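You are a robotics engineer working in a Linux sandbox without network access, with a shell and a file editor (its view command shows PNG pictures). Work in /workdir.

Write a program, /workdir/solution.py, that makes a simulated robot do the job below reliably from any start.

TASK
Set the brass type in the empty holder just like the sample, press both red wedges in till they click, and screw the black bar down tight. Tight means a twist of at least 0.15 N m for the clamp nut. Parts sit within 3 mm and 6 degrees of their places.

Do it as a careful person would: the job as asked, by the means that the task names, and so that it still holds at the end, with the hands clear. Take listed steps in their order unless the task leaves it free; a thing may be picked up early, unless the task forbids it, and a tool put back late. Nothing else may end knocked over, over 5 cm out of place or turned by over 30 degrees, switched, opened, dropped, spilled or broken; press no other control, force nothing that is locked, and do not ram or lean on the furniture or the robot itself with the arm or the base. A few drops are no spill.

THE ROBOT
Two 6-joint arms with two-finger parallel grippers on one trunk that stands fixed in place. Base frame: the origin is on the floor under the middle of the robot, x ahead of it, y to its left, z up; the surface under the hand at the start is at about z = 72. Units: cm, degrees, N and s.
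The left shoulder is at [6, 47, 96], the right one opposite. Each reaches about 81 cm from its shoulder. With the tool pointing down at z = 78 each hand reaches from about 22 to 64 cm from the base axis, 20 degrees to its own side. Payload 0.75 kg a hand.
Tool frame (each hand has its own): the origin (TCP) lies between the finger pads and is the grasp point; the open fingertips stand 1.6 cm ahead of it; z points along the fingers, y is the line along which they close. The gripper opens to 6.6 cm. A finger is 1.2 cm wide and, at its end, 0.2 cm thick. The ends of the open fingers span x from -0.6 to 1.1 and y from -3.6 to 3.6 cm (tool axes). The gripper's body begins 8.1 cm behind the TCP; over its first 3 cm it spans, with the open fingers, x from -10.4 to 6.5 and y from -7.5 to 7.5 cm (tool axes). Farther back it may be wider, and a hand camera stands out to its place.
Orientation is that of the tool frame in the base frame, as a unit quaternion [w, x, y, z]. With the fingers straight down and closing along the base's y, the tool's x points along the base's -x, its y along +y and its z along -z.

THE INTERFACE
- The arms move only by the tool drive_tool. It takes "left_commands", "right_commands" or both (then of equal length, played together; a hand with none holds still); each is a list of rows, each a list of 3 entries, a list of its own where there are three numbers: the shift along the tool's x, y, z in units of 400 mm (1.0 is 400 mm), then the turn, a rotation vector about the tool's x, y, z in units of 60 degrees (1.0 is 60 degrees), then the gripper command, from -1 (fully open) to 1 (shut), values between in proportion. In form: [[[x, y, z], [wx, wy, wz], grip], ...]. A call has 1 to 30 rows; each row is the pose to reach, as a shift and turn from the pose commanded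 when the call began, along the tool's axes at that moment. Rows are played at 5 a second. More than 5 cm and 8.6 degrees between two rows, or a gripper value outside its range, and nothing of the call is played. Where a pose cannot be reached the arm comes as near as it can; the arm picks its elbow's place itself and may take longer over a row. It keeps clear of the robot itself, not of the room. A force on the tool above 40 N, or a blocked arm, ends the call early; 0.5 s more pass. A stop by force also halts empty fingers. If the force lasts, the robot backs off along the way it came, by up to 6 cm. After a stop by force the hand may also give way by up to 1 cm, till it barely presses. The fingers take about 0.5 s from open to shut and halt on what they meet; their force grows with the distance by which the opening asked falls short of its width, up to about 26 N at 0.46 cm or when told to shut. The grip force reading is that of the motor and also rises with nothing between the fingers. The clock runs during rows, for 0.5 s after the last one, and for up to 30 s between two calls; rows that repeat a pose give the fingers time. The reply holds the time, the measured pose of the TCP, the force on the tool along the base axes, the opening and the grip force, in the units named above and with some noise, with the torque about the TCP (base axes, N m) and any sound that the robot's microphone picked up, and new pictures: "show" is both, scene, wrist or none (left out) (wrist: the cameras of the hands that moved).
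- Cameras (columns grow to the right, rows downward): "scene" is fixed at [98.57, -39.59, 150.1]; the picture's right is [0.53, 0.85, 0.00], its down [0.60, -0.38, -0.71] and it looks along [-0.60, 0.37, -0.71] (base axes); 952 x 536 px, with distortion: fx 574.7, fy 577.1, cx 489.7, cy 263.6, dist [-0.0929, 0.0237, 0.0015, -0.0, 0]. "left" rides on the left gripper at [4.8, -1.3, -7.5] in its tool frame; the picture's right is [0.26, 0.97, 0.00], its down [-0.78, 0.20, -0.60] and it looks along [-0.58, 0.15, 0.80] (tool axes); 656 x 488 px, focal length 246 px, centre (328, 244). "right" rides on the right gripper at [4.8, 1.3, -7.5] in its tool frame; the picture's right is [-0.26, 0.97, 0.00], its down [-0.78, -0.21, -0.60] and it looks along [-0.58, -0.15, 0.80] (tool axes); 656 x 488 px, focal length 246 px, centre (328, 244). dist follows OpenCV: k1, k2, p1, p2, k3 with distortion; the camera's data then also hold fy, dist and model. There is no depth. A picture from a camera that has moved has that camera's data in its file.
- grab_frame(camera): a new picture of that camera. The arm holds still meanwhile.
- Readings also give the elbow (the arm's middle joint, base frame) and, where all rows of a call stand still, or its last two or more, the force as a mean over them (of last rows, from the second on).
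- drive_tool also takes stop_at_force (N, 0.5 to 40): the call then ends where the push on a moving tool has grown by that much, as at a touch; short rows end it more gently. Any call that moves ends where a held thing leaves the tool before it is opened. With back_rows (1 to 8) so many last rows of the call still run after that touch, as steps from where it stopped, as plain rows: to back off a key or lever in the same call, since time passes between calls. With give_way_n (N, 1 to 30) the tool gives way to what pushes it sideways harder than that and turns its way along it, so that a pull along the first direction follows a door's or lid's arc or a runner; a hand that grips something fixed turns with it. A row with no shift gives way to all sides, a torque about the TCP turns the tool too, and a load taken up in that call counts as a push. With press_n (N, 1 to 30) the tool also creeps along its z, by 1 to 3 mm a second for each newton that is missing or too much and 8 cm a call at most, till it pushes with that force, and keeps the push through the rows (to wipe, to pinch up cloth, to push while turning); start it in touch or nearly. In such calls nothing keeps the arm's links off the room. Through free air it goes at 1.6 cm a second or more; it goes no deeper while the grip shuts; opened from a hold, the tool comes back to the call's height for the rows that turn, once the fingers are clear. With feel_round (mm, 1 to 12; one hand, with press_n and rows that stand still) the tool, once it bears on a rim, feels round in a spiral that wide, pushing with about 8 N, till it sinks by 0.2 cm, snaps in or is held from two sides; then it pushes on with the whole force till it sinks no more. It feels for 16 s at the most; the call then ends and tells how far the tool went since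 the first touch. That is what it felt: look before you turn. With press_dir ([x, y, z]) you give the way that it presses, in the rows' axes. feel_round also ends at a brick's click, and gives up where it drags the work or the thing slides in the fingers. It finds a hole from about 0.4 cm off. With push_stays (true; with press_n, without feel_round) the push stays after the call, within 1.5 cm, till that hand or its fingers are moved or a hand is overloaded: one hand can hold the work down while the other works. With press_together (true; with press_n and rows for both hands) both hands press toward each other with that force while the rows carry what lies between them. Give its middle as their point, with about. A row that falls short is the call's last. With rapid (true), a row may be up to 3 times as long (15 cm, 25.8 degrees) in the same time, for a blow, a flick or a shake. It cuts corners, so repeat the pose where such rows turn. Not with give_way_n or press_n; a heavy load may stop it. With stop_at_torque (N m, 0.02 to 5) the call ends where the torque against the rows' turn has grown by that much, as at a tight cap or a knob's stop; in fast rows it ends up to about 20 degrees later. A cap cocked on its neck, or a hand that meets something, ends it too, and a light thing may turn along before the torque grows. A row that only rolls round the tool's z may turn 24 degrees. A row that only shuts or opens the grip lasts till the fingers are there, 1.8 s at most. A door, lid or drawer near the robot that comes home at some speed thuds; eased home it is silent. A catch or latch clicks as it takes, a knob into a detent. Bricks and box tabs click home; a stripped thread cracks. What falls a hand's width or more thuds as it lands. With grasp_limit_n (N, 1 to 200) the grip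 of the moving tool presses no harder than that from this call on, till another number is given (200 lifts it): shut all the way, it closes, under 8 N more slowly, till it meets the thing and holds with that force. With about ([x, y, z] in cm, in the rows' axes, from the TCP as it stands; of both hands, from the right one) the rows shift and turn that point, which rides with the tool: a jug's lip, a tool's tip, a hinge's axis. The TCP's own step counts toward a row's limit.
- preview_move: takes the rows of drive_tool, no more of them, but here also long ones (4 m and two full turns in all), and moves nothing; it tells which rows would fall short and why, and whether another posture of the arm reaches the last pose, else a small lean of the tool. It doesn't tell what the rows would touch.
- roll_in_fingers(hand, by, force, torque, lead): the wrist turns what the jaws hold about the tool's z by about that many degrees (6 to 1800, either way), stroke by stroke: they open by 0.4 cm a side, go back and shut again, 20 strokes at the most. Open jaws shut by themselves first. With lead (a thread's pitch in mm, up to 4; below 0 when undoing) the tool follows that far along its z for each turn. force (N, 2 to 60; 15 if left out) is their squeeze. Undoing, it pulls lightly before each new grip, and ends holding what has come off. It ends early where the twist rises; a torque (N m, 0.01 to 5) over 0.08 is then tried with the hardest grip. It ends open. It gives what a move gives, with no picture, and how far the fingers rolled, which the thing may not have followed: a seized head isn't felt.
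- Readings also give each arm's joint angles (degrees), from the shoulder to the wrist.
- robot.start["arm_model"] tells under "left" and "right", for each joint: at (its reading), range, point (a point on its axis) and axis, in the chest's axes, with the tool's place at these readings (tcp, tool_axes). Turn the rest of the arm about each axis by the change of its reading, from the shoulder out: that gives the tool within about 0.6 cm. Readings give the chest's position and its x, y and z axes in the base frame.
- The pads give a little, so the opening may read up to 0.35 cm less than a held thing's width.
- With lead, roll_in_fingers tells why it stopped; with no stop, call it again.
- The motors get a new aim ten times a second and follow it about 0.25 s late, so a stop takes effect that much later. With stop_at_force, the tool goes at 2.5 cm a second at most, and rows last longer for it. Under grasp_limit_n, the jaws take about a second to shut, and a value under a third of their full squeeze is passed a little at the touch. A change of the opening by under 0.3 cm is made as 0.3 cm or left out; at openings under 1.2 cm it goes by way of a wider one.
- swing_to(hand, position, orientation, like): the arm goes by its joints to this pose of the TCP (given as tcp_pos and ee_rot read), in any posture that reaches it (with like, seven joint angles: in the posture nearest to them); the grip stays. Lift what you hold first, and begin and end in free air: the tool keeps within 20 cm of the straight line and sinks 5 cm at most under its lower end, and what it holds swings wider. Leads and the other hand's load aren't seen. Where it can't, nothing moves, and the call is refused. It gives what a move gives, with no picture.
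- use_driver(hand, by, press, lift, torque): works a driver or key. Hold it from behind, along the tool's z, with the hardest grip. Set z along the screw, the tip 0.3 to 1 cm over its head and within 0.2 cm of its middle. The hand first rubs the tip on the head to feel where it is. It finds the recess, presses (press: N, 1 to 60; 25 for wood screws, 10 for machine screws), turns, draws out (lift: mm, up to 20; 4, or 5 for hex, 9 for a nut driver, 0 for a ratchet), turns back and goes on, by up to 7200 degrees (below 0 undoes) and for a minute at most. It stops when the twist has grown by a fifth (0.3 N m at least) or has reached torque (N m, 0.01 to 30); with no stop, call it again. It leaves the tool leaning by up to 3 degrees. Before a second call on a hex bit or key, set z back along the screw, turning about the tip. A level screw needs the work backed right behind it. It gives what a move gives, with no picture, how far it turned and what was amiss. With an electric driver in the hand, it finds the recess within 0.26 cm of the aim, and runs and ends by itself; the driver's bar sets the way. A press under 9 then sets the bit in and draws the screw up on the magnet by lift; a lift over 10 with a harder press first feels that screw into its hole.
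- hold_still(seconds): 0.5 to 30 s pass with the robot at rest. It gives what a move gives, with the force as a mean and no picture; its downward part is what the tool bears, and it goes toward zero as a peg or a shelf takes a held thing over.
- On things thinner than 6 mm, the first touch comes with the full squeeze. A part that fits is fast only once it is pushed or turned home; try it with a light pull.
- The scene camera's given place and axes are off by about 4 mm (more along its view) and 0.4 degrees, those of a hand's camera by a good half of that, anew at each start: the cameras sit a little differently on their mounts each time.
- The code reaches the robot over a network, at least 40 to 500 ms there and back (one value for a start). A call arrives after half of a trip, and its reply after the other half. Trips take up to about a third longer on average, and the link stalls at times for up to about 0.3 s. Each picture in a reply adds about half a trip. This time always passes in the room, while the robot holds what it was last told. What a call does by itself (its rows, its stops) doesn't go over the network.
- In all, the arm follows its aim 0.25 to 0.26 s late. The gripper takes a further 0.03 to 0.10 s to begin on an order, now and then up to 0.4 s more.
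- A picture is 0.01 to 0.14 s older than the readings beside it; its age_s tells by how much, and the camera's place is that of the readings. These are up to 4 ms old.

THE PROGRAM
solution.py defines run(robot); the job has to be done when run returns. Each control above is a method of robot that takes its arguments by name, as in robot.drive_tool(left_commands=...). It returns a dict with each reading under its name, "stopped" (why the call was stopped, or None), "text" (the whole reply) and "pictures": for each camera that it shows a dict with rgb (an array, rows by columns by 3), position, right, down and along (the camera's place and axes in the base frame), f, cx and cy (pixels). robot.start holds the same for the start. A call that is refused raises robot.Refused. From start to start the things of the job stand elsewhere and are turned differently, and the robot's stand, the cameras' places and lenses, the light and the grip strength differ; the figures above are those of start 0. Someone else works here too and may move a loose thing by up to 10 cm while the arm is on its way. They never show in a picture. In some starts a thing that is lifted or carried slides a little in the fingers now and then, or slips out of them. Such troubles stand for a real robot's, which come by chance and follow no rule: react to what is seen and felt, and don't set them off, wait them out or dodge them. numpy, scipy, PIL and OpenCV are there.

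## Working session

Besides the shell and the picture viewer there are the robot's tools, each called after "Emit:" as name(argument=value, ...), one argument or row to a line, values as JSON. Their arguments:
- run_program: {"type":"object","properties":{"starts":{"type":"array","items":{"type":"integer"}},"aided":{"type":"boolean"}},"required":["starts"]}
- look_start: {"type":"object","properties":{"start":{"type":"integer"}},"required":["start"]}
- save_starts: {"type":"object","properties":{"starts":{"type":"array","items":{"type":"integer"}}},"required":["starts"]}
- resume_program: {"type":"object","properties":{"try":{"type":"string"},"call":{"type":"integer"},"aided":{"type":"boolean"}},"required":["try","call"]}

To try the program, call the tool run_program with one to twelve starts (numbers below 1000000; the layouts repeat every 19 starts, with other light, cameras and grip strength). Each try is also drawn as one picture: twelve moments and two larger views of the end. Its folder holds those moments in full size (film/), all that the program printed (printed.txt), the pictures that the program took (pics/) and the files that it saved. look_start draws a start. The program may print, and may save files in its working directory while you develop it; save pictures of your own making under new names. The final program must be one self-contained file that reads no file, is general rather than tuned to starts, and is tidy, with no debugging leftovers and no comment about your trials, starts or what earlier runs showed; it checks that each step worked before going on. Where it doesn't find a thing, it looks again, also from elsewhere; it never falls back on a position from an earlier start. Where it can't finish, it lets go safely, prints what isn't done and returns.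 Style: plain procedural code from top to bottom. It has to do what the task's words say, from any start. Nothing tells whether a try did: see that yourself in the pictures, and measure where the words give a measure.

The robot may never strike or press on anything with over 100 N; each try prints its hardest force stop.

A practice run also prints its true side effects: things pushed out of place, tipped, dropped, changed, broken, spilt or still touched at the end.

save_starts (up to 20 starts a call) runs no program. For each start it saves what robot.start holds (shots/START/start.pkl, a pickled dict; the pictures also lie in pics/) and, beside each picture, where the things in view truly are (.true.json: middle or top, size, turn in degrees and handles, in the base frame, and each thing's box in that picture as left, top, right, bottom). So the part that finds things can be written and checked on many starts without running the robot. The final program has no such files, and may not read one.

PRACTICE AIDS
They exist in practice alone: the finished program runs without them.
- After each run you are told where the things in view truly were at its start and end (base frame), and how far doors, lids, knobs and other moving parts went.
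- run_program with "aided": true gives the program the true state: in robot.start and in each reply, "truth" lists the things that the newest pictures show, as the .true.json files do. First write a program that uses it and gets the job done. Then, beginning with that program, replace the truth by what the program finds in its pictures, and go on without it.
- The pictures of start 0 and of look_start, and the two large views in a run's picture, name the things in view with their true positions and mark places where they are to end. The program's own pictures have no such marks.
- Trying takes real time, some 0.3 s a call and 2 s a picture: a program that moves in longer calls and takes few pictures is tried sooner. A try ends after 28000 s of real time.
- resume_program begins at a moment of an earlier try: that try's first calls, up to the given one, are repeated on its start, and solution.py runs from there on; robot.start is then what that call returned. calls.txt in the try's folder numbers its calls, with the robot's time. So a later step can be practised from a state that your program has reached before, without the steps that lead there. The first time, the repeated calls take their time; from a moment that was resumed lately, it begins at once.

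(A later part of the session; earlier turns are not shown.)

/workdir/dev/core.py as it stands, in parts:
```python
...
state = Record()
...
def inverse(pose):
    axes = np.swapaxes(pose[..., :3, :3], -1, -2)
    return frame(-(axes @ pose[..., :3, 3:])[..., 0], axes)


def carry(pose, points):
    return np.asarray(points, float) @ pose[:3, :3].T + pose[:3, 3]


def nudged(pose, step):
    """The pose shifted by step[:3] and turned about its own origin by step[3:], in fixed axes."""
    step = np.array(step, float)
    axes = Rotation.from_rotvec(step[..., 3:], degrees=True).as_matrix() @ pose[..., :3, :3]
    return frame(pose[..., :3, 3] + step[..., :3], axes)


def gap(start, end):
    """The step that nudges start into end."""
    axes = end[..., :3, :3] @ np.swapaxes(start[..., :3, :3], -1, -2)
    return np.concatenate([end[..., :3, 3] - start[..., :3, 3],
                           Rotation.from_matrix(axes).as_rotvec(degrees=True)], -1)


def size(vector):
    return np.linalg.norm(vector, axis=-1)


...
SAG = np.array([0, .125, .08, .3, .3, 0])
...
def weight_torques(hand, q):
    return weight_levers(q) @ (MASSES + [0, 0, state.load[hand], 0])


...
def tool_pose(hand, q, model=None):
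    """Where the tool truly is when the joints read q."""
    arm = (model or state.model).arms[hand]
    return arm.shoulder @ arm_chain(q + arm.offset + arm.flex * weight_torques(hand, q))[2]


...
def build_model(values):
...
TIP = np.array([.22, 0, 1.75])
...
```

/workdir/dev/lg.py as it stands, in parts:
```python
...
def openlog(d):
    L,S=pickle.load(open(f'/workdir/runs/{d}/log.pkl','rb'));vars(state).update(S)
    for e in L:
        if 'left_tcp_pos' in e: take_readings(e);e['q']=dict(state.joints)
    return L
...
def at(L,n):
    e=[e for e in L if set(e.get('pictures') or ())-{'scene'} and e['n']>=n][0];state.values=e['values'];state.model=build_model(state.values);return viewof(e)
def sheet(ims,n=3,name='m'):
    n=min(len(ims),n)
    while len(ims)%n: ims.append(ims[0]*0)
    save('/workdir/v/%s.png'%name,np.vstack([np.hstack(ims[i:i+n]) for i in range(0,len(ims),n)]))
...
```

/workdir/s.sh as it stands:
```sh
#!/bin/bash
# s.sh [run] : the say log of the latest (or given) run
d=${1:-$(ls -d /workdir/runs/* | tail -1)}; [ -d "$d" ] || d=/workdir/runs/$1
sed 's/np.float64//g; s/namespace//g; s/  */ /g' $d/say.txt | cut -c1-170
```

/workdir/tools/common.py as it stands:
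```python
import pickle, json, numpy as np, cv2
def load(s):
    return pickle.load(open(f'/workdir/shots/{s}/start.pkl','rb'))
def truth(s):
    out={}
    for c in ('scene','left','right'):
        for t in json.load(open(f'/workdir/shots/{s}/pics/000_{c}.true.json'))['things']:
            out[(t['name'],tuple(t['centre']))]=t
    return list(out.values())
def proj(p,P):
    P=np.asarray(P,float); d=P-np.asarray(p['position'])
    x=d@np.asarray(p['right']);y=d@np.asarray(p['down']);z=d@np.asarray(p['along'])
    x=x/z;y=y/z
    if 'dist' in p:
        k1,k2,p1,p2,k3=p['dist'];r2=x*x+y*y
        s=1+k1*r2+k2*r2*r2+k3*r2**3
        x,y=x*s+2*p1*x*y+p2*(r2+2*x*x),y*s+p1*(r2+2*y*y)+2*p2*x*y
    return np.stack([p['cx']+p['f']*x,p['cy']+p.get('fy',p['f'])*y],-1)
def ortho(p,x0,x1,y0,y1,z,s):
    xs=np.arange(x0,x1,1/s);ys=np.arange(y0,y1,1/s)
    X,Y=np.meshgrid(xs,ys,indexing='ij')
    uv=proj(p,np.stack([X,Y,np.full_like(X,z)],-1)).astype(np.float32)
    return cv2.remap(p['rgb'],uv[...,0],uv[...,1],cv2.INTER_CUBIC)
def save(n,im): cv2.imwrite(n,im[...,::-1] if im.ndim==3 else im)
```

Emit:
run_program(
  starts=[0,1,4,5,6,9,14,16],
  aided=true,
)

```text
start 0: the program ran to its end; ended at 920 s after 463 calls; force stops 0; side effects: none; picture: runs/032_start0/film.png
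truly, at the start (base frame, cm): letter k type middle [48.8, 33.0, 73.6], turned 175.0 degrees; letter e type middle [43.9, 7.5, 73.6], turned -46.0 degrees; letter e type middle [57.2, 16.9, 73.6], turned -118.0 degrees; letter p type middle [40.0, 40.9, 73.6], turned -3.0 degrees; letter s type middle [50.9, 22.5, 73.6], turned -107.0 degrees; flower type middle [59.9, 33.1, 73.6], turned -96.0 degrees; letter w type middle [38.1, 25.3, 73.6], turned -77.0 degrees; letter a type middle [37.9, 35.3, 73.6], turned -175.0 degrees; letter r type middle [39.3, -3.6, 73.6], turned -93.0 degrees; letter m type middle [43.2, 33.4, 73.6], turned 43.0 degrees; flower type middle [45.6, -8.7, 73.6], turned -139.0 degrees; clamp bar middle [43.8, -34.2, 73.2], turned -87.0 degrees; red wedge middle [59.2, -3.5, 72.8], turned 127.0 degrees; clamp nut middle [48.4, -14.9, 72.7], turned 118.0 degrees; red wedge middle [38.9, 6.7, 72.8], turned -28.0 degrees; clamp nut middle [38.0, -29.5, 72.7], turned -86.0 degrees
truly, at the end (base frame, cm): letter k type middle [55.0, -6.9, 74.8], turned -90.0 degrees; letter e type middle [55.0, -5.0, 74.9], turned -90.0 degrees; letter e type middle [55.1, -3.2, 74.8], turned -90.0 degrees; letter p type middle [55.1, -1.3, 74.9], turned -90.0 degrees; letter s type middle [55.0, 0.6, 74.8], turned -90.0 degrees; flower type middle [55.0, 2.9, 74.9], turned -90.0 degrees; letter w type middle [50.0, -6.6, 74.8], turned -90.0 degrees; letter a type middle [50.0, -4.1, 74.8], turned -90.0 degrees; letter r type middle [49.9, -1.8, 74.8], turned -90.0 degrees; letter m type middle [49.9, 0.5, 74.8], turned -90.0 degrees; flower type middle [49.9, 2.9, 74.8], turned -90.0 degrees; clamp bar middle [37.4, -6.1, 73.6], turned -155.0 degrees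; red wedge middle [50.0, 5.1, 74.4], turned 91.0 degrees; clamp nut middle [48.4, -14.9, 72.7], turned 118.0 degrees; red wedge middle [55.0, 5.1, 74.4], turned 90.0 degrees; clamp nut middle [38.0, -29.5, 72.7], turned -86.0 degrees
FAILED 15 laying the bar on not to be found: bar
clock 919.5

start 1: the program ran to its end; ended at 651 s after 278 calls; force stops 0; side effects: none; picture: runs/032_start1/film.png
truly, at the start (base frame, cm): letter k type middle [38.2, 29.0, 73.6], turned 27.0 degrees; letter e type middle [55.3, 38.6, 73.6], turned -100.0 degrees; letter e type middle [42.8, 12.6, 73.6], turned -177.0 degrees; letter p type middle [55.8, 33.7, 73.6], turned 156.0 degrees; letter s type middle [42.9, 27.2, 73.6], turned 11.0 degrees; flower type middle [44.3, 36.4, 73.6], turned 82.0 degrees; letter w type middle [39.0, 2.7, 73.6], turned -70.0 degrees; letter a type middle [47.2, 15.8, 73.6], turned 137.0 degrees; letter r type middle [48.9, 39.0, 73.6], turned 88.0 degrees; letter m type middle [47.7, 27.1, 73.6], turned -2.0 degrees; flower type middle [35.7, 18.2, 73.6], turned 4.0 degrees; clamp bar middle [41.5, -31.4, 73.2], turned -92.0 degrees; red wedge middle [34.5, -11.2, 72.8], turned 21.0 degrees; clamp nut middle [32.1, -4.1, 72.7], turned 33.0 degrees; red wedge middle [37.8, 11.8, 72.8], turned 44.0 degrees; clamp nut middle [36.5, -6.5, 72.7], turned 23.0 degrees
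truly, at the end (base frame, cm): letter k type middle [50.1, -6.9, 74.8], turned -90.0 degrees; letter e type middle [50.0, -5.0, 74.9], turned -90.0 degrees; letter e type middle [50.0, -3.2, 74.9], turned -90.0 degrees; letter p type middle [50.0, -1.3, 74.9], turned -90.0 degrees; letter s type middle [50.1, 0.6, 74.9], turned -90.0 degrees; flower type middle [45.0, 2.9, 74.9], turned -90.0 degrees; letter w type middle [45.0, -6.6, 74.8], turned -90.0 degrees; letter a type middle [45.0, -4.1, 74.8], turned -90.0 degrees; letter r type middle [45.0, -1.8, 74.9], turned -90.0 degrees; letter m type middle [44.9, 0.5, 74.8], turned -90.0 degrees; flower type middle [50.1, 2.9, 74.8], turned 90.0 degrees; clamp bar middle [41.5, -31.4, 73.2], turned -92.0 degrees; red wedge middle [34.5, -11.2, 72.8], turned 21.0 degrees; clamp nut middle [32.1, -4.1, 72.7], turned 33.0 degrees; red wedge middle [50.0, 5.1, 74.4], turned 89.0 degrees; clamp nut middle [36.5, -6.5, 72.7], turned 23.0 degrees
FAILED 14 pressing a wedge in a pose is out of reach
clock 650.8

start 4: the program ran to its end; ended at 503 s after 210 calls; force stops 0; side effects: none; picture: runs/032_start4/film.png
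truly, at the start (base frame, cm): letter k type middle [36.8, 14.3, 73.6], turned 9.0 degrees; letter e type middle [42.3, 21.0, 73.6], turned 78.0 degrees; letter e type middle [34.0, 45.4, 73.6], turned 37.0 degrees; letter p type middle [46.9, 40.9, 73.6], turned -25.0 degrees; letter s type middle [40.0, 2.9, 73.6], turned -171.0 degrees; flower type middle [35.4, 22.5, 73.6], turned -86.0 degrees; letter w type middle [51.4, 30.8, 73.6], turned -77.0 degrees; letter a type middle [39.5, 28.2, 73.6], turned 111.0 degrees; letter r type middle [39.8, -2.2, 73.6], turned 24.0 degrees; letter m type middle [41.4, 38.8, 73.6], turned 108.0 degrees; flower type middle [40.9, 8.5, 73.6], turned -30.0 degrees; clamp bar middle [43.5, -31.0, 73.2], turned -91.0 degrees; red wedge middle [32.3, -14.4, 72.8], turned 104.0 degrees; clamp nut middle [54.4, 0.0, 72.7], turned 132.0 degrees; red wedge middle [33.3, 4.5, 72.8], turned 160.0 degrees; clamp nut middle [33.0, -4.7, 72.7], turned 75.0 degrees
truly, at the end (base frame, cm): letter k type middle [50.0, -1.9, 74.8], turned -90.0 degrees; letter e type middle [50.0, 0.0, 74.8], turned -90.0 degrees; letter e type middle [50.0, 1.8, 74.9], turned -90.0 degrees; letter p type middle [50.0, 3.7, 74.9], turned -90.0 degrees; letter s type middle [50.0, 5.6, 74.8], turned -90.0 degrees; flower type middle [50.0, 7.9, 74.9], turned 90.0 degrees; letter w type middle [45.0, -1.6, 74.9], turned -90.0 degrees; letter a type middle [52.6, 25.0, 73.2], turned -63.0 degrees; letter r type middle [39.8, -2.2, 73.6], turned 24.0 degrees; letter m type middle [41.4, 38.8, 73.6], turned 108.0 degrees; flower type middle [40.9, 8.5, 73.6], turned -30.0 degrees; clamp bar middle [43.5, -31.0, 73.2], turned -91.0 degrees; red wedge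 middle [32.3, -14.4, 72.8], turned 104.0 degrees; clamp nut middle [37.5, -10.2, 72.7], turned 73.0 degrees; red wedge middle [33.3, 4.5, 72.8], turned 160.0 degrees; clamp nut middle [33.0, -4.7, 72.7], turned 75.0 degrees
FAILED 9 setting the A not to be found: A
clock 502.6

start 5: the program ran to its end; ended at 667 s after 312 calls; force stops 0; side effects: none; picture: runs/032_start5/film.png
truly, at the start (base frame, cm): letter k type middle [56.4, 31.6, 73.6], turned 176.0 degrees; letter e type middle [54.6, 45.0, 73.6], turned 53.0 degrees; letter e type middle [39.7, 42.4, 73.6], turned -5.0 degrees; letter p type middle [44.5, 8.2, 73.6], turned -13.0 degrees; letter s type middle [48.5, -9.6, 73.6], turned -10.0 degrees; flower type middle [47.1, 37.6, 73.6], turned 58.0 degrees; letter w type middle [44.1, 32.1, 73.6], turned 37.0 degrees; letter a type middle [42.1, 23.8, 73.6], turned 164.0 degrees; letter r type middle [52.4, 39.5, 73.6], turned 130.0 degrees; letter m type middle [57.4, 21.1, 73.6], turned 159.0 degrees; flower type middle [49.4, 27.0, 73.6], turned 73.0 degrees; clamp bar middle [42.8, -22.6, 73.2], turned -86.0 degrees; red wedge middle [38.0, -5.9, 72.8], turned -143.0 degrees; clamp nut middle [48.8, -15.2, 72.7], turned 91.0 degrees; red wedge middle [42.7, -1.7, 72.8], turned 148.0 degrees; clamp nut middle [48.0, -30.2, 72.7], turned 43.0 degrees
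truly, at the end (base frame, cm): letter k type middle [55.1, -1.9, 74.8], turned -90.0 degrees; letter e type middle [55.0, 0.0, 74.8], turned -90.0 degrees; letter e type middle [55.1, 1.8, 74.8], turned -90.0 degrees; letter p type middle [55.1, 3.7, 74.9], turned -90.0 degrees; letter s type middle [55.1, 5.6, 74.8], turned -90.0 degrees; flower type middle [50.0, 7.9, 74.9], turned 90.0 degrees; letter w type middle [50.0, -1.6, 74.8], turned -90.0 degrees; letter a type middle [50.0, 0.9, 74.8], turned -90.0 degrees; letter r type middle [50.0, 3.1, 74.9], turned -90.0 degrees; letter m type middle [49.9, 5.4, 74.8], turned -90.0 degrees; flower type middle [55.1, 7.9, 74.9], turned -90.0 degrees; clamp bar middle [42.8, -22.6, 73.2], turned -86.0 degrees; red wedge middle [55.0, 10.1, 74.4], turned 91.0 degrees; clamp nut middle [48.8, -15.2, 72.7], turned 91.0 degrees; red wedge middle [42.7, -1.7, 72.8], turned 148.0 degrees; clamp nut middle [48.0, -30.2, 72.7], turned 43.0 degrees
FAILED 14 pressing a wedge in no hand can get at the wedge
clock 666.9

start 6: the program ran to its end; ended at 931 s after 446 calls; force stops 0; side effects: none; picture: runs/032_start6/film.png
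truly, at the start (base frame, cm): letter k type middle [43.7, 17.5, 73.6], turned 1.0 degrees; letter e type middle [53.4, 20.6, 73.6], turned 123.0 degrees; letter e type middle [33.4, 40.1, 73.6], turned -4.0 degrees; letter p type middle [55.1, 43.2, 73.6], turned -161.0 degrees; letter s type middle [32.6, 17.2, 73.6], turned -97.0 degrees; flower type middle [45.7, 27.3, 73.6], turned 174.0 degrees; letter w type middle [36.2, 27.6, 73.6], turned -47.0 degrees; letter a type middle [42.1, 22.2, 73.6], turned -163.0 degrees; letter r type middle [52.0, 27.9, 73.6], turned 50.0 degrees; letter m type middle [45.8, 41.5, 73.6], turned -166.0 degrees; flower type middle [47.9, 36.1, 73.6], turned 159.0 degrees; clamp bar middle [34.9, -2.2, 73.2], turned -94.0 degrees; red wedge middle [32.9, 34.1, 72.8], turned 120.0 degrees; clamp nut middle [54.0, -6.1, 72.7], turned -12.0 degrees; red wedge middle [54.2, 14.1, 72.8], turned -115.0 degrees; clamp nut middle [41.6, -11.3, 72.7], turned 58.0 degrees
truly, at the end (base frame, cm): letter k type middle [50.0, -1.9, 74.8], turned -90.0 degrees; letter e type middle [50.0, 0.0, 74.8], turned -90.0 degrees; letter e type middle [50.0, 1.8, 74.9], turned -90.0 degrees; letter p type middle [50.0, 3.7, 74.9], turned -90.0 degrees; letter s type middle [50.0, 5.6, 74.9], turned -90.0 degrees; flower type middle [50.1, 7.9, 74.8], turned -90.0 degrees; letter w type middle [45.0, -1.6, 74.8], turned -90.0 degrees; letter a type middle [45.0, 0.9, 74.9], turned -90.0 degrees; letter r type middle [45.0, 3.2, 74.8], turned -90.0 degrees; letter m type middle [44.9, 5.5, 74.9], turned -90.0 degrees; flower type middle [44.9, 7.9, 74.9], turned 90.0 degrees; clamp bar middle [47.5, 4.0, 75.1], turned -90.0 degrees; red wedge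 middle [50.0, 10.1, 74.4], turned 90.0 degrees; clamp nut middle [54.0, -6.1, 72.7], turned -12.0 degrees; red wedge middle [45.0, 10.1, 74.4], turned 90.0 degrees; clamp nut middle [41.6, -11.3, 72.7], turned 58.0 degrees
FAILED 15 laying the bar on not to be found: bar
clock 931.1

start 9: the program ran to its end; ended at 248 s after 101 calls; force stops 0; side effects: none; picture: runs/032_start9/film.png
truly, at the start (base frame, cm): letter k type middle [53.8, 27.9, 73.6], turned 17.0 degrees; letter e type middle [58.9, 27.9, 73.6], turned 177.0 degrees; letter e type middle [46.2, 6.9, 73.6], turned -73.0 degrees; letter p type middle [50.3, 34.9, 73.6], turned -93.0 degrees; letter s type middle [48.1, 27.8, 73.6], turned -148.0 degrees; flower type middle [61.0, 33.2, 73.6], turned 101.0 degrees; letter w type middle [56.0, 9.8, 73.6], turned -31.0 degrees; letter a type middle [60.6, 22.8, 73.6], turned 87.0 degrees; letter r type middle [50.0, -8.7, 73.6], turned -177.0 degrees; letter m type middle [50.8, 2.6, 73.6], turned -172.0 degrees; flower type middle [64.1, 27.3, 73.6], turned -83.0 degrees; clamp bar middle [50.4, -34.8, 73.2], turned -84.0 degrees; red wedge middle [47.2, 17.6, 72.8], turned 161.0 degrees; clamp nut middle [45.2, 2.2, 72.7], turned -143.0 degrees; red wedge middle [55.3, 21.8, 72.8], turned -32.0 degrees; clamp nut middle [55.6, -19.5, 72.7], turned -153.0 degrees
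truly, at the end (base frame, cm): letter k type middle [60.5, -10.6, 75.3], turned -89.0 degrees; letter e type middle [58.9, 27.9, 73.6], turned 177.0 degrees; letter e type middle [46.2, 6.9, 73.6], turned -73.0 degrees; letter p type middle [50.3, 34.9, 73.6], turned -93.0 degrees; letter s type middle [48.1, 27.8, 73.6], turned -148.0 degrees; flower type middle [61.0, 33.2, 73.6], turned 101.0 degrees; letter w type middle [56.0, 9.8, 73.6], turned -31.0 degrees; letter a type middle [60.6, 22.8, 73.6], turned 87.0 degrees; letter r type middle [50.0, -8.7, 73.6], turned -177.0 degrees; letter m type middle [50.8, 2.6, 73.6], turned -172.0 degrees; flower type middle [64.1, 27.3, 73.6], turned -83.0 degrees; clamp bar middle [50.4, -34.8, 73.2], turned -84.0 degrees; red wedge middle [47.2, 17.6, 72.8], turned 161.0 degrees; clamp nut middle [45.2, 2.2, 72.7], turned -143.0 degrees; red wedge middle [55.3, 21.8, 72.8], turned -32.0 degrees; clamp nut middle [55.6, -19.5, 72.7], turned -153.0 degrees
FAILED 2 setting the K not to be found: K
clock 248.3

start 14: the program ran to its end; ended at 778 s after 391 calls; force stops 0; side effects: none; picture: runs/032_start14/film.png
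truly, at the start (base frame, cm): letter k type middle [45.7, 27.9, 73.6], turned 86.0 degrees; letter e type middle [51.0, -9.4, 73.6], turned -147.0 degrees; letter e type middle [43.3, 1.6, 73.6], turned -151.0 degrees; letter p type middle [45.1, 39.8, 73.6], turned -83.0 degrees; letter s type middle [57.8, 13.6, 73.6], turned -16.0 degrees; flower type middle [53.5, 40.7, 73.6], turned 21.0 degrees; letter w type middle [49.2, 12.4, 73.6], turned 176.0 degrees; letter a type middle [64.4, 33.8, 73.6], turned 109.0 degrees; letter r type middle [53.2, 31.4, 73.6], turned -69.0 degrees; letter m type middle [60.1, 28.7, 73.6], turned -92.0 degrees; flower type middle [51.6, 17.8, 73.6], turned -144.0 degrees; clamp bar middle [46.0, -27.5, 73.2], turned -102.0 degrees; red wedge middle [63.2, 15.5, 72.8], turned -123.0 degrees; clamp nut middle [45.8, 18.7, 72.7], turned 22.0 degrees; red wedge middle [48.8, 7.7, 72.8], turned 86.0 degrees; clamp nut middle [53.3, -26.2, 72.7], turned 144.0 degrees
truly, at the end (base frame, cm): letter k type middle [60.0, -6.9, 74.8], turned -90.0 degrees; letter e type middle [60.0, -5.0, 74.8], turned -90.0 degrees; letter e type middle [60.1, -3.2, 74.8], turned -90.0 degrees; letter p type middle [60.1, -1.3, 74.8], turned -90.0 degrees; letter s type middle [60.1, 0.6, 74.9], turned -90.0 degrees; flower type middle [60.1, 2.9, 74.8], turned -90.0 degrees; letter w type middle [54.9, -6.6, 74.8], turned -90.0 degrees; letter a type middle [54.9, -4.1, 74.8], turned -90.0 degrees; letter r type middle [55.0, -1.9, 74.9], turned -90.0 degrees; letter m type middle [54.9, 0.5, 74.9], turned -91.0 degrees; flower type middle [54.9, 2.9, 74.8], turned 90.0 degrees; clamp bar middle [46.0, -27.5, 73.2], turned -102.0 degrees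; red wedge middle [60.1, 5.1, 74.7], turned 96.0 degrees; clamp nut middle [45.8, 18.7, 72.7], turned 22.0 degrees; red wedge middle [48.8, 7.7, 72.8], turned 86.0 degrees; clamp nut middle [53.3, -26.2, 72.7], turned 144.0 degrees
FAILED 13 pressing a wedge in no hand can get at the wedge
clock 777.6

start 16: the program ran to its end; ended at 1056 s after 560 calls; force stops 0; side effects: none; picture: runs/032_start16/film.png
truly, at the start (base frame, cm): letter k type middle [48.2, 39.4, 73.6], turned -73.0 degrees; letter e type middle [61.2, -15.9, 73.6], turned -166.0 degrees; letter e type middle [54.7, 28.4, 73.6], turned -100.0 degrees; letter p type middle [52.1, 33.3, 73.6], turned -15.0 degrees; letter s type middle [57.1, 37.9, 73.6], turned -11.0 degrees; flower type middle [58.9, 20.9, 73.6], turned 153.0 degrees; letter w type middle [50.1, 28.4, 73.6], turned -84.0 degrees; letter a type middle [49.5, 5.7, 73.6], turned -6.0 degrees; letter r type middle [50.9, -4.3, 73.6], turned -164.0 degrees; letter m type middle [45.8, 11.8, 73.6], turned 54.0 degrees; flower type middle [43.9, 2.7, 73.6], turned 150.0 degrees; clamp bar middle [47.8, -27.5, 73.2], turned -89.0 degrees; red wedge middle [53.0, -19.0, 72.8], turned -17.0 degrees; clamp nut middle [52.5, -28.8, 72.7], turned -107.0 degrees; red wedge middle [44.5, -11.8, 72.8], turned -34.0 degrees; clamp nut middle [49.4, -11.9, 72.7], turned -153.0 degrees
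truly, at the end (base frame, cm): letter k type middle [60.0, -6.9, 74.8], turned -90.0 degrees; letter e type middle [60.0, -4.9, 74.9], turned -90.0 degrees; letter e type middle [60.0, -3.1, 74.9], turned -90.0 degrees; letter p type middle [60.0, -1.3, 74.8], turned -90.0 degrees; letter s type middle [60.1, 0.7, 74.9], turned -90.0 degrees; flower type middle [60.1, 2.9, 74.8], turned 90.0 degrees; letter w type middle [55.0, -6.6, 74.9], turned -90.0 degrees; letter a type middle [55.0, -4.1, 74.9], turned -90.0 degrees; letter r type middle [55.0, -1.8, 74.8], turned -90.0 degrees; letter m type middle [54.9, 0.5, 74.9], turned -90.0 degrees; flower type middle [54.9, 2.9, 74.8], turned 90.0 degrees; clamp bar middle [44.5, -6.9, 73.2], turned 61.0 degrees; red wedge middle [55.0, 5.1, 74.4], turned 90.0 degrees; clamp nut middle [52.5, -28.8, 72.7], turned -107.0 degrees; red wedge middle [60.0, 5.1, 74.4], turned 91.0 degrees; clamp nut middle [49.4, -11.9, 72.7], turned -153.0 degrees
FAILED 15 laying the bar on a pose is out of reach
clock 1056.5
```

```bash
cd /workdir; for s in 0 1 4 5 6 9 14 16; do echo "== $s"; ./s.sh 032_start$s | grep "TROUBLE\|not there" | sed 's/TROUBLE//; s/^ *//' | cut -c1-70 | head -12; done
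```

```text
== 0
393 736.4  the bar is not in the hand as it should be
401 753.7  stopped in row 7 (right hand): the held thing left the tool
459 909.6  not to be found: bar
== 1
254 607.4  a pose is out of reach
258 613.8  a pose is out of reach
262 620.1  a pose is out of reach
266 626.5  a pose is out of reach
270 632.9  a pose is out of reach
274 639.3  a pose is out of reach
== 4
148 328.4  stopped in row 11 (left hand): the held thing left the tool
206 492.5  not to be found: A
== 5
36 93.7 not there 0.06
41 112.9 not there 0.41
298 638.7  no hand can get at the wedge
300 642.3  no hand can get at the wedge
302 646.4  no hand can get at the wedge
304 649.8  no hand can get at the wedge
306 653.6  no hand can get at the wedge
308 657.5  no hand can get at the wedge
== 6
373 730.1  the bar does not lie on its seat
382 747.6  the fingers missed the bar
442 922.2  not to be found: bar
== 9
39 91.5  stopped in row 5 (right hand): the held thing left the tool; 
97 239.1  not to be found: K
== 14
235 482.9 not there 0.05
377 756.1  the wedge did not click
379 759.2  no hand can get at the wedge
381 761.8  no hand can get at the wedge
383 764.3  no hand can get at the wedge
385 766.9  no hand can get at the wedge
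387 769.4  no hand can get at the wedge
== 16
29 71.5  the E is not in the hand as it should be
56 125.1  a pose is out of reach
73 163.9  a pose is out of reach
322 625.9 not there 0.12
467 921.0  the bar is not in the hand as it should be
471 926.6  stopped in row 7 (right hand): the arm was blocked; the com
491 956.6  the bar is not in the hand as it should be
495 961.8  stopped in row 6 (right hand): the arm was blocked; the com
523 999.6  a pose is out of reach
550 1037.1  a pose is out of reach
```

```bash
cd /workdir && cat > g.sh <<'E'
#!/bin/bash
# g.sh run from to [filter-out]
./s.sh $1 | awk -v a=$2 -v b=$3 '$1>=a && $1<=b' | grep -v "holder\|cpu\|checkpoint\|missing\|${4:-zzz}" | sed 's/\[ /[/g; s/ \]/]/g; s/\b0\././g; s/^ //; s/np.int64//g' | cut -d' ' -f1,3- | cut -c1-135 | head -${5:-45}
E
chmod +x g.sh; echo == 0; ./g.sh 032_start0 385 402; echo == 4; ./g.sh 032_start4 142 150; echo == 9;  ./g.sh 032_start9 20 40; echo == 6; ./g.sh 032_start6 350 383; echo == 1;  ./g.sh 032_start1 250 258
```

```text
== 0
391 settled 5 [-.22 .03 -.45]
393 in hand bar .18 1.56 [.27 .14 -.47 -.55 .09 .04]
393 TROUBLE the bar is not in the hand as it should be
401 TROUBLE stopped in row 7 (right hand): the held thing left the tool; the commanded pose is now the measured one
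== 4
144 settled 0 [-.06 .05 -.01]
148 TROUBLE stopped in row 11 (left hand): the held thing left the tool; the commanded pose is now the measured one
== 9
21 settled 0 [-.01 .07 .05]
26 in hand K .89 1.92 [-.02 -.03 .13 .07 -.57 .01]
29 plan K right 2.01 [-13.04 2.05 . . . -75.] tilt 30.0 w 2.0 False
33 settled 0 [. .05 .16]
37 in hand K .93 1.92 [.03 .07 .03 .11 .43 -.07]
37 way 2 (yaw=(-90.0), lean=-16, start=(-5.3100000000000005), rest=(-5), short=0) 1.57
39 TROUBLE stopped in row 5 (right hand): the held thing left the tool; the commanded pose is now the measured one
== 6
354 settled 2 [-.07 -.09 -.03]
355 press 4 [-.17 -.06 -.14] [. .] 46.12 
356 press 8 [-.26 -.02 -.18] [.67 .25] 46.14 
362 inspected bar .3 [.15 -.06 .05] .8 [-.1 . 1.3 6.7 .4 .6]
364 inspected bar .27 [.15 -.07 .06] .75 [-.1 . 1.3 6.7 .5 .6]
366 inspected bar .29 [.1 -.02 .09] .63 [-.1 -. 1.3 6.7 .6 .7]
366 finger left .19 tilt 7.5 [-38.95 46.05 71.23 -3.79 58.49 -80.06]
370 settled 0 [.01 -.02 .16]
371 press 4 [-.15 .04 -.11] [. .] 46.07 
372 press 8 [-.19 .05 -.12] [.59 -.17] 46.08 
373 TROUBLE the bar does not lie on its seat
375 plan bar left 5.91 [-.11 -.01 3.14 5.81 -4.8 90.55] tilt 44.8 w 1.6 False
380 settled 1 [-.04 .08 .02]
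382 TROUBLE the fingers missed the bar
== 1
251 STEP 14 pressing a wedge in
251 plan wedge right 6.22 [-11.92 -9.85 .79 16.1 -88.94 16.13] tilt 37.49 w 2.1 [-13. 4. . -. -. -165.]
254 TROUBLE a pose is out of reach
256 plan wedge right 6.22 [-11.92 -9.85 .79 16.1 -88.94 16.13] tilt 37.49 w 2.1 [-13. 4. . -. -. -165.]
258 TROUBLE a pose is out of reach
```

```bash
cd /workdir && echo == 0; ./g.sh 032_start0 352 392; echo == 6; ./g.sh 032_start6 322 350; echo == 4; ./g.sh 032_start4 140 143; cd dev; cat > t40.py <<'E'
from lg import *
import sys
run,a,b,name=sys.argv[1],int(sys.argv[2]),int(sys.argv[3]),sys.argv[4]
L=openlog(run);inv=inverse(nudged(state.site,state.values[:6]))
for e in L:
    if a<=e['n']<=b:
        h=(e['moved'] or [e['kw'].get('hand','left')])[0];state.model=build_model(e['values']);state.load=e['load'];T=tool_pose(h,e['q'][h]);tip=carry(T,TIP)
        t=sorted([t for t in e.get('truth',[]) if name in t['name']],key=lambda x:size(carry(inv,x['centre'])-tip))[:1]
        print(e['n'],h[0],e['rows'],tip,e[h+'_width'],e[h+'_ft_force'],e.get('heard') or '',*['%s y%d t%d'%(carry(inv,x['centre']).round(2),x['yaw'],x['tilt']) for x in t],(e['stopped'] or '')[:20])
E
python t40.py 032_start4 145 150 'r a type';python t40.py 032_start9 37 41 'r k type'; python t40.py 032_start0 396 403 bar
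```

```text
== 0
352 press 11 [-.33 .19 -.21] [1.73 -1.66] 52.89 
353 press 15 [-.29 .22 -.21] [3.06 -2.43] 53.18 
354 press 18 [-.15 .24 -.24] [4.21 -3.33] 53.35 snap
356 STEP 15 laying the bar on
356 plan bar right 1.56 [-8.75 -33.25 -.01 .01 -.01 92.77] tilt 30.0 w 1.6 False
360 settled 0 [-.07 . .1]
364 in hand bar .63 1.56 [.04 . .01 -.02 -.79 -.06]
364 way 1 [. . 4.5 -. -. -90.] 1.05
366 in hand bar .55 1.56 [.01 .01 .02 .07 .89 -.03]
366 holes [-.22 .01 .7] [-.28 .01 .62]
373 settled 5 [-.28 -.07 -.48]
375 in hand bar .51 1.56 [. -. .03 1.29 -2.65 1.3]
375 holes [-.03 -.05 -.26] [-.34 -.05 .07]
382 settled 5 [.06 -.07 -.19]
384 in hand bar .33 1.56 [-.35 .01 .09 -.33 -3.61 1.36]
384 holes [-.01 .04 -.55] [-.49 .05 -.73]
391 settled 5 [-.22 .03 -.45]
== 6
323 inspected bar .23 [-.06 -.07 -.01] .77 [-.2 . 1.3 6.7 -.3 .5]
325 inspected bar .23 [-.06 -.15 .11] .71 [-.2 . 1.3 6.7 -.4 .5]
328 inspected bar .13 [-.03 -.02 .02] .59 [-.1 . 1.3 6.8 -.2 .5]
328 finger left .57 tilt 7.5 [-43.03 45.89 71.44 9.12 57.38 -45.64]
336 settled 3 [-.06 -.06 -.06]
337 press 4 [-.09 .08 -.08] [. .] 46.04 
338 press 8 [-.13 .07 -.16] [.37 -.32] 46.07 
344 inspected bar .16 [.16 -. .11] .7 [-.1 . 1.3 6.8 .6 .8]
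346 inspected bar .18 [.16 -.02 .1] .72 [-.1 . 1.3 6.8 .6 .8]
348 inspected bar .12 [-.04 -.02 .19] .64 [-.1 . 1.3 6.7 .4 .8]
348 finger left .18 tilt 7.5 [-39. 45.96 71.4 -3.8 58.39 -95.1]
== 4
141 inspected W .75 [.03 -.08 .] .83 [. -.1 .3 .8 1.5 -.4]
141 STEP 9 setting the A
141 plan A left .95 [-7.96 24.22 -. .02 -.07 110.4] tilt 15.05 w 2.0 False
145 l 4 [-7.97 24.32  1.64] 1.94 [-1.9, 0.3, 1.6]  [-8.13 24.51  1.76] y111 t0 
146 l 6 [-8.24 24.42  7.51] 1.94 [0.3, -0.1, -3.7]  [-8.43 24.61  7.56] y111 t0 
147 l 25 [-3.21 11.97  9.8 ] 0.0 [-2.0, 1.4, -0.3]  [ 4.88 21.34  1.25] y-63 t99 stopped in row 11 (l
148 l 0 [-3.27 12.01  9.79] 0.0 [-0.6, 0.7, -0.7]  [ 4.88 21.34  1.25] y-63 t99 
149 l 3 [-3.26 12.    9.81] 0.0 [-0.5, -0.9, 0.0]  [ 4.88 21.34  1.25] y-63 t99 
150 r 3 [-19.2  -46.46  36.88] 4.1 [0.6, 0.1, 1.2]  [ 4.88 21.34  1.25] y-63 t99 
37 r 1 [ 2.8  -5.49  8.05] 1.92 [-3.8, -2.3, -1.0]  [ 2.64 -5.17  8.02] y-90 t16 
38 r 5 [ 2.92 -4.09  5.42] 0.0 [0.7, 1.1, -0.1]  [ 2.83 -4.37  3.42] y-89 t28 stopped in row 5 (ri
39 r 0 [ 2.81 -4.11  5.37] 0.0 [-0.8, -1.0, -0.4]  [ 2.83 -4.37  3.42] y-89 t28 
40 l 3 [-28.66  57.6   37.05] 3.94 [1.2, -0.2, -0.7]  [ 2.83 -4.37  3.42] y-89 t28 
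41 r 3 [ 2.84 -4.1   5.43] 0.0 [-1.1, 0.6, -1.0]  [ 2.83 -4.37  3.42] y-89 t28 
396 r 4 [-0.39 -0.16  6.8 ] 1.54 [1.8, 2.7, -6.6]  [-0.97 -0.33  6.32] y88 t4 
397 r 3 [-0.7  -0.51  6.94] 1.54 [0.9, 2.8, -6.5]  [-1.27 -0.73  6.42] y88 t5 
398 r 30 [-11.08  -5.08  12.25] 1.54 [1.9, 1.5, -4.2]  [-11.89  -4.76  11.74] y-126 t27 
399 r 8 [-13.28  -5.91   7.78] 1.54 [0.7, 0.0, -3.8]  [-14.    -5.64   7.24] y-158 t19 
400 r 8 [-13.06  -5.73   2.37] 0.0 [-2.2, -1.9, 0.4]  [-15.71  -5.14   1.64] y-155 t9 stopped in row 7 (ri
401 r 0 [-13.1   -5.72   2.37] 0.0 [-0.4, 0.1, -1.0]  [-15.71  -5.14   1.64] y-155 t9 
402 l 3 [-23.92  51.74  37.  ] 1.2 [0.3, 0.5, -0.7]  [-15.71  -5.14   1.64] y-155 t9 
403 r 3 [-13.1   -5.74   2.4 ] 0.0 [0.8, 0.8, -0.3]  [-15.71  -5.14   1.64] y-155 t9 
```

```bash
cd /workdir/dev; cat > t41.py <<'E'
from lg import *
import sys
run,a,b=sys.argv[1],int(sys.argv[2]),int(sys.argv[3])
L=openlog(run);inv=inverse(nudged(state.site,state.values[:6]));ref=None
for e in L:
    if a<=e['n']<=b:
        h=(e['moved'] or [e['kw'].get('hand','left')])[0];state.model=build_model(e['values']);state.load=e['load'];T=tool_pose(h,e['q'][h]);tip=carry(T,TIP)
        ref=T if ref is None else ref;q=e['q'][h]
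        t=[t for t in e.get('truth',[]) if 'bar' in t['name']]
        print(e['n'],e['rows'],tip,gap(ref,T)[3:].round(1),(e['aim'][h]-q+SAG*weight_torques(h,q)).round(1),*['%s y%d t%d'%(carry(inv,x['centre']).round(1),x['yaw'],x['tilt']) for x in t])
print(q,e['load'])
E
python t41.py 032_start0 364 384|sed 's/  */ /g'; cd ..; ./g.sh 032_start6 296 323
```

```text
364 1 [-0.32 -0.11 7.3 ] [0. 0. 0.] [ 0.1 1.2 -2.1 -0.1 0.6 -0.8] [-1. -0.2 6.8] y90 t0
365 3 [-0.19 -0.02 6.87] [ 0.4 -0.3 -0.2] [ 0.1 0.9 -0.7 -0.9 -0.4 0.4] [-0.8 -0.1 6.4] y90 t0
366 1 [-0.19 -0.02 6.86] [ 0.4 -0.3 -0.2] [ 0.1 0.9 -0.7 -0.9 -0.4 0.4] [-0.8 -0.1 6.4] y90 t0
367 3 [-0.28 -0.05 6.19] [-0.3 0.4 -0.4] [-0.4 0.8 -1.2 0. 0.2 -0.9] [-0.9 -0.2 5.7] y90 t1
368 3 [-0.25 -0.09 6.22] [-0.8 0.5 -0. ] [-0.4 0.6 -0.7 -0.3 -0.3 -0.2] [-0.9 -0.2 5.8] y90 t1
369 3 [-0.02 0.11 6.71] [-0.4 0.1 -0.2] [-0.4 -1. 0.7 -0.3 -1.1 0.4] [-0.7 -0. 6.3] y90 t1
370 3 [-0.08 0.07 6.53] [-0.2 0.2 -0.2] [-0.4 -0.8 0.8 -0.4 -0.7 0.2] [-0.7 -0. 6.1] y90 t1
371 3 [-0.19 -0.03 6.23] [-0.4 0.4 -0.1] [-0.4 -0.8 0.2 -0.4 -0.4 -0.2] [-0.8 -0.2 5.8] y90 t1
372 3 [-0.08 0.1 6.47] [-0.2 0.2 -0.1] [-0.3 -0.8 -0.1 -0.5 -0.5 -0.2] [-0.7 -0. 6. ] y90 t1
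373 3 [-0.16 -0.07 6.08] [-0.5 0.2 0.2] [-0.3 -0.5 -0.6 -0.1 0.4 0.1] [-0.8 -0.2 5.6] y90 t2
374 4 [ 0.01 -0.06 6.13] [-2.4 0.4 -0.4] [ 0.4 0.8 -0.5 -0.5 -0.2 -0.3] [-0.7 -0.2 5.6] y89 t4
375 1 [ 0. -0.06 6.13] [-2.5 0.4 -0.4] [ 0.3 0.8 -0.5 -0.5 -0.2 -0.3] [-0.7 -0.2 5.6] y89 t4
376 3 [ 0.1 -0.03 5.9 ] [-3.6 -2.6 0.6] [ 0.3 -0.4 -0.4 -0.1 0.5 0. ] [-0.7 -0.1 5.5] y88 t13
377 3 [ 0.12 -0.03 5.89] [-3.6 -2.7 0.6] [ 0.3 0.9 -1.3 -0. 0.9 -0.5] [-0.7 -0.1 5.5] y88 t14
378 3 [ 0.12 -0.03 5.9 ] [-3.6 -2.7 0.6] [ 0.3 0.9 -1.3 0.2 0.9 -0.5] [-0.7 -0.1 5.5] y88 t14
379 3 [ 0.12 -0.04 5.88] [-3.7 -2.7 0.7] [ 0.3 1. -1.5 0.4 1. -0.5] [-0.7 -0.1 5.4] y88 t14
380 3 [ 0.13 -0.04 5.88] [-3.7 -2.7 0.7] [ 0.3 1. -1.5 0.4 1.1 -0.5] [-0.7 -0.1 5.4] y88 t14
381 3 [ 0.12 -0.04 5.88] [-3.7 -2.7 0.7] [ 0.3 1. -1.6 0.3 1.1 -0.5] [-0.7 -0.1 5.4] y88 t14
382 3 [ 0.12 -0.04 5.89] [-3.7 -2.7 0.7] [ 0.3 1. -1.5 0.4 1. -0.5] [-0.7 -0.1 5.4] y88 t14
383 4 [ 0.19 -0.02 5.83] [-1.4 -3. 0.6] [-0.2 -0.4 0.1 0.5 0.2 0.1] [-0.6 -0.1 5.4] y88 t17
384 1 [ 0.19 -0.02 5.83] [-1.4 -3. 0.6] [-0.2 -0.3 -0.1 0.5 0.3 0.1] [-0.6 -0.1 5.4] y88 t17
[ 52.23 63.77 41.53 -30.78 60.76 -116.09] {'left': 0.0, 'right': 0.0}
297 in hand bar .6 1.53 [. .02 -.02 -.07 .29 .01]
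297 holes [-.37 .1 .17] [-.35 .1 .31]
304 settled 5 [-.09 .08 -.13]
306 in hand bar .54 1.53 [-.02 .03 -.02 -.41 -.5 -.41]
306 holes [-.07 .06 -.65] [-.24 .04 .26]
313 settled 5 [-.2 .04 -.32]
315 in hand bar .34 1.54 [.16 -.02 -.44 .1 1.31 -.54]
315 holes [-.16 -.11 -.42] [-.27 -.11 -.41]
323 inspected bar .23 [-.06 -.07 -.01] .77 [-.2 . 1.3 6.7 -.3 .5]
```

```bash
cd /workdir && ./g.sh 032_start16 445 472; cd dev; python t41.py 032_start16 452 471 | sed 's/  */ /g' | cut -c1-110; cat > t42.py <<'E'
from lg import *
core.say=lambda *a:None
ims=[]
for run,n in (('032_start0',366),('032_start0',384),('032_start6',315),('032_start16',467)):
    L=openlog(run);v=at(L,n);ims.append(v.image[:400].astype(np.uint8))
sheet(ims,2)
E
python t42.py
```

```text
448 settled 1 [.09 .04 .25]
449 press 3 [-.01 .2 -.05] [. .] 59.75 
450 press 7 [-.26 .19 -.18] [.06 -.79] 59.86 
451 press 11 [-.08 .03 -.15] [1.09 -1.54] 59.83 
452 press 15 [-.23 .16 -.17] [1.4 -1.67] 59.71 
453 press 18 [-.23 .16 -.18] [2.31 -2.3] 59.73 
454 press 20 [-.21 .15 -.18] [3.22 -2.94] 59.75 
455 press 20 [-.08 .18 -.22] [4.05 -3.53] 59.77 snap
457 STEP 15 laying the bar on
457 plan bar right 6.62 [-9.71 -26.5 -.01 -.05 .08 90.86] tilt 30.06 w 1.6 False
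463 settled 2 [.12 .05 .13]
467 in hand bar .21 1.54 [.07 .09 .39 -.25 .25 1.23]
467 TROUBLE the bar is not in the hand as it should be
471 TROUBLE stopped in row 7 (right hand): the arm was blocked; the commanded pose is now the measured one
452 6 [-2.42 6.21 3.62] [0. 0. 0.] [-0.4 2.4 1. 0.2 0.3 0.1] [-10.2 -26.7 1.3] y-89 t0
453 6 [-2.42 6.21 3.62] [-0. 0.1 0.3] [-0.3 2.7 1.2 0.2 0.3 -0.1] [-10.2 -26.7 1.3] y-89 t0
454 6 [-2.4 6.2 3.61] [-0.1 0. -0.1] [-0.3 2.8 1.3 0.5 0.3 -0.1] [-10.2 -26.7 1.3] y-89 t0
455 6 [-2.27 6.22 3.58] [-0.3 -0.1 0.5] [-0.3 2.8 1.1 0.5 0.6 -0.2] [-10.2 -26.7 1.3] y-89 t0
456 4 [-2.46 6.41 3.77] [-0. 0.3 0.5] [-0.3 -0.6 -0.1 0.1 0.2 -0.3] [-10.2 -26.7 1.3] y-89 t0
457 4 [-2.39 6.42 6.28] [-0.1 -0.1 0.4] [-0.2 -0.4 -0.7 0. 0.5 -0.3] [-10.2 -26.7 1.3] y-89 t0
458 19 [-28.64 51.55 36.93] [16.8 2.6 11.7] [ 0.8 -0.3 0.3 -0.1 0.1 0.6] [-10.2 -26.7 1.3] y-89 t0
459 14 [ -9.52 -26.61 6.6 ] [ 7.3 44.5 24.4] [ 0.5 0.7 0.2 -0.1 -0.3 -0.2] [-10.2 -26.7 1.3] y-89 t0
460 1 [ -9.52 -26.61 6.6 ] [ 7.3 44.5 24.4] [ 0.5 0.7 0.2 -0.1 -0.3 -0.2] [-10.2 -26.7 1.3] y-89 t0
461 6 [ -9.61 -26.56 1.99] [ 7. 44.3 24.7] [ 0.3 1.1 -0.5 0.2 -0.2 0.2] [-10.2 -26.7 1.3] y-89 t0
462 3 [ -9.54 -26.45 1.89] [ 7.2 44. 24.8] [ 0.2 1. -0.5 0.2 0.2 -0.3] [-10.2 -26.7 1.3] y-89 t0
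463 3 [ -9.62 -26.48 1.81] [ 7.1 44.2 24.8] [ 0.2 1. -0.7 0.2 0.6 -0.3] [-10.2 -26.7 1.3] y-89 t0
464 4 [ -9.62 -26.47 1.81] [ 7.1 44.2 24.9] [ 0.2 1. -0.7 0.2 0.6 -0.2] [-10.2 -26.7 1.3] y-89 t0
465 6 [ -9.77 -26.54 7.48] [ 7. 45. 24.9] [ 0.1 -1.4 0. -0.2 -0.3 -0.1] [-10.4 -26.8 6.9] y-89 t0
466 28 [-0.31 -0.36 7.49] [ 59.4 -10.8 -144.5] [ 0.3 0.9 -1.5 0. -0. -0.3] [-0.3 -0.5 7. ] y88 t12
467 1 [-0.31 -0.36 7.5 ] [ 59.4 -10.8 -144.5] [ 0.3 0.9 -1.5 0. -0. -0.3] [-0.3 -0.5 7. ] y88 t12
468 3 [-28.84 51.63 36.79] [16.7 2.9 11.8] [ 0.4 -0.1 -0. -0. -0. 0.4] [-0.3 -0.5 7. ] y88 t12
469 3 [-0.31 -0.33 7.49] [ 59.4 -10.8 -144.5] [ 0.3 0.9 -1.4 0. -0. -0.3] [-0.3 -0.5 7. ] y88 t12
470 10 [-10.49 -3.91 4.12] [-52.6 32.9 165.5] [ 0. 0. 0. 0. -0. 0.] [-10.4 -4.1 3.6] y60 t19
471 0 [-10.5 -3.93 4.12] [-52.5 33. 165.5] [ 0. -0. 0. -0.1 -0.1 0.1] [-10.4 -4.1 3.6] y60 t19
[ 53.73 52.58 64.31 -27.88 55.21 -110.49] {'left': 0.0, 'right': 0.0}
```

View /workdir/v/m.png

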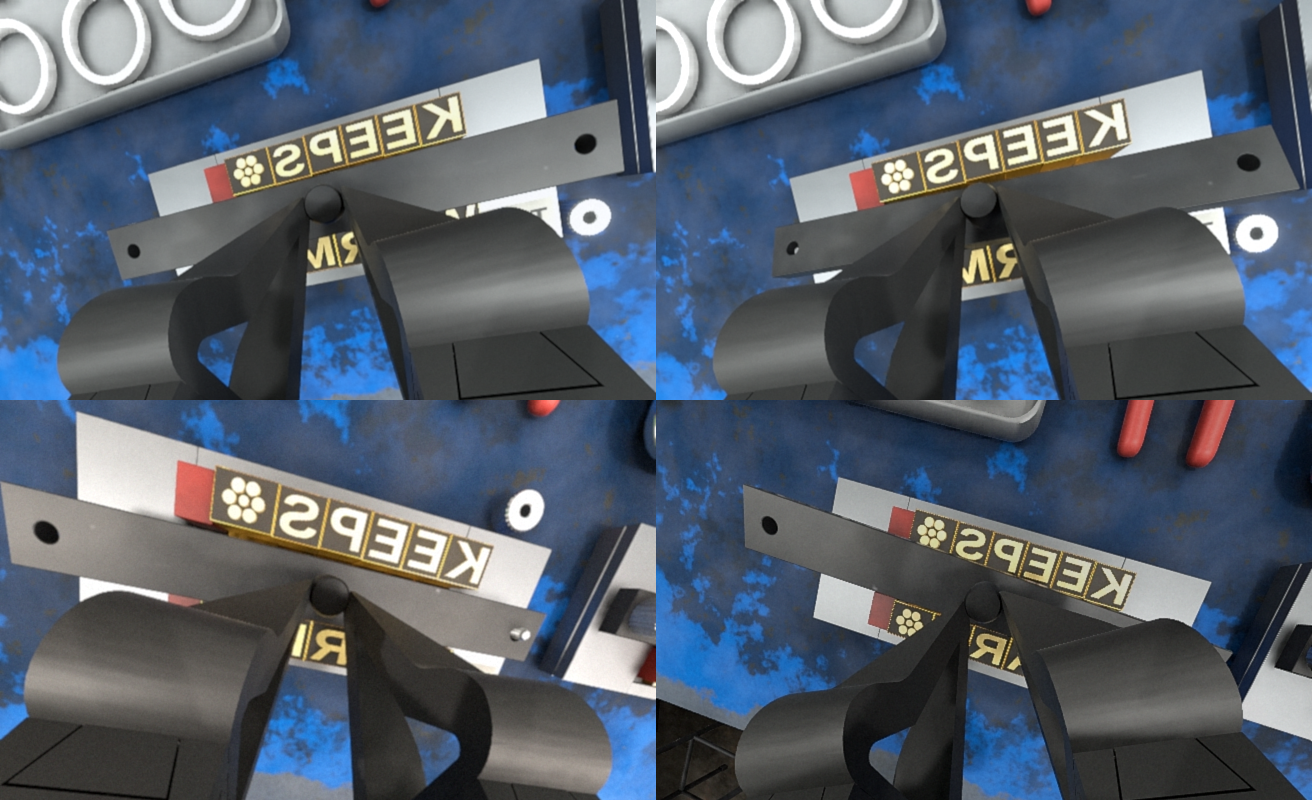

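```bash
cd /workdir/dev; cat > t43.py <<'E'
from lg import *
import sys
for a in sys.argv[1:]:
    run,n=a.split('@');L=openlog(run)
    for e in L:
        if int(n)-2<=e['n']<=int(n):
            h=(e['moved'] or [e['kw'].get('hand','left')])[0];t=e['text']
            print(e['n'],e['name'],h,e['rows'],e['q'][h].round(0),e['aim'][h].round(0),t[max(t.find('out of reach')-90,0):][:260] if 'out of reach' in t else '')
E
python t43.py 032_start1@254 032_start16@56 032_start16@73| sed 's/  */ /g'; cd ..; ./g.sh 032_start14 322 378 "press \(7\|11\|18\|22\|25\)"; ./g.sh 032_start16 20 30
```

```text
252 drive_tool left 18 [ 9. -30. 110. 0. 90. -1.] [ 10. -31. 110. 0. 90. 0.] 
253 drive_tool right 28 [ 61. 24. 122. -78. 24. -61.] [ 61. 23. 122. -78. 24. -61.] 1.0, 23.9, 0.0, 122.2, -78.0, 24.4, -61.0]
right_elbow: [14.49, -31.6, 121.01]
right hand out of reach, approached as far as the arm can: row 26 (row 26: the arm would meet the robot's body; short by 1.1 cm and 3.0 degrees)
right joints allow a turn about the 
254 swing_to right 0 [ 61. 24. 122. -79. 24. -60.] [ 61. 23. 122. -78. 24. -61.] 
54 drive_tool right 7 [29. 58. 52. 36. 47. 94.] [29. 57. 51. 36. 46. 94.] 
55 drive_tool right 1 [29. 58. 52. 36. 47. 94.] [29. 57. 51. 36. 46. 94.] 
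56 drive_tool right 5 [ 31. 63. 47. 25. 47. 104.] [ 31. 62. 46. 25. 46. 103.] 
71 drive_tool right 11 [30. 53. 63. 41. 35. 83.] [30. 52. 62. 41. 35. 85.] 
72 drive_tool right 1 [30. 53. 63. 41. 35. 83.] [30. 52. 62. 41. 35. 85.] 
73 drive_tool right 5 [33. 57. 61. 29. 31. 95.] [33. 57. 59. 29. 31. 94.] 
323 plan wedge left 11.14 [5.03 15.49 .81 -44.08 81.95 44.06] tilt 30.01 w 2.4 [-11. -.2 .8 -69.28 69.28 69.28]
327 settled 1 [.02 -.03 .14]
331 in hand wedge .78 2.3 [-.02 .08 .06 -.01 .2 -.01]
334 plan wedge left 6.57 [-10.91 -.29 .8 -69.28 69.28 69.28] tilt 52.5 w 2.1 False
338 settled 1 [.05 -.03 .06]
342 in hand wedge .6 2.0 [-.07 .02 .03 -.02 -.1 -.07]
342 way 3 [2.49 6.12 1.72 14.13 -14.13 -89.19] 4.56
344 packed [.02 -.21 1.04 .33 .12 .17]
345 settled 0 [-.01 -.1 -.05]
347 finger left .84 tilt 37.5 [-34.71 59.62 55.26 -14.33 29.58 -25.19]
355 settled 3 [.18 -.08 .29]
356 press 3 [.05 -.04 .15] [. .] 59.63 
359 press 15 [-.03 -.02 .08] [-.69 .26] 59.59 
361 press 20 [-.08 -.01 .05] [-.28 .37] 59.48 
362 press 20 [-.13 .04 .02] [.04 .43] 59.48 
367 press 28 [-.17 .05 -.02] [3.04 -.48] 59.44 
371 inspected wedge .23 [.09 .02 .03] .47 [.3 .1 .2 2.7 -15.5 4.5]
374 inspected wedge .32 [.27 .04 .08] .51 [.3 .1 .2 2.3 -16.6 4.9]
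377 inspected wedge .35 [.25 .01 .11] .59 [.4 . .3 1.9 -17. 4.9]
377 TROUBLE the wedge did not click
20 STEP 1 making room
20 plan E right 11.8 [3.71 -14.96 -. .01 .01 -165.95] tilt 15.75 w 1.8 [-13. -4. . -. -. -90.]
25 settled 1 [-.02 .07 .04]
29 in hand E .08 1.74 [-.04 .1 -.06 -.05 -.48 .07]
29 TROUBLE the E is not in the hand as it should be
```

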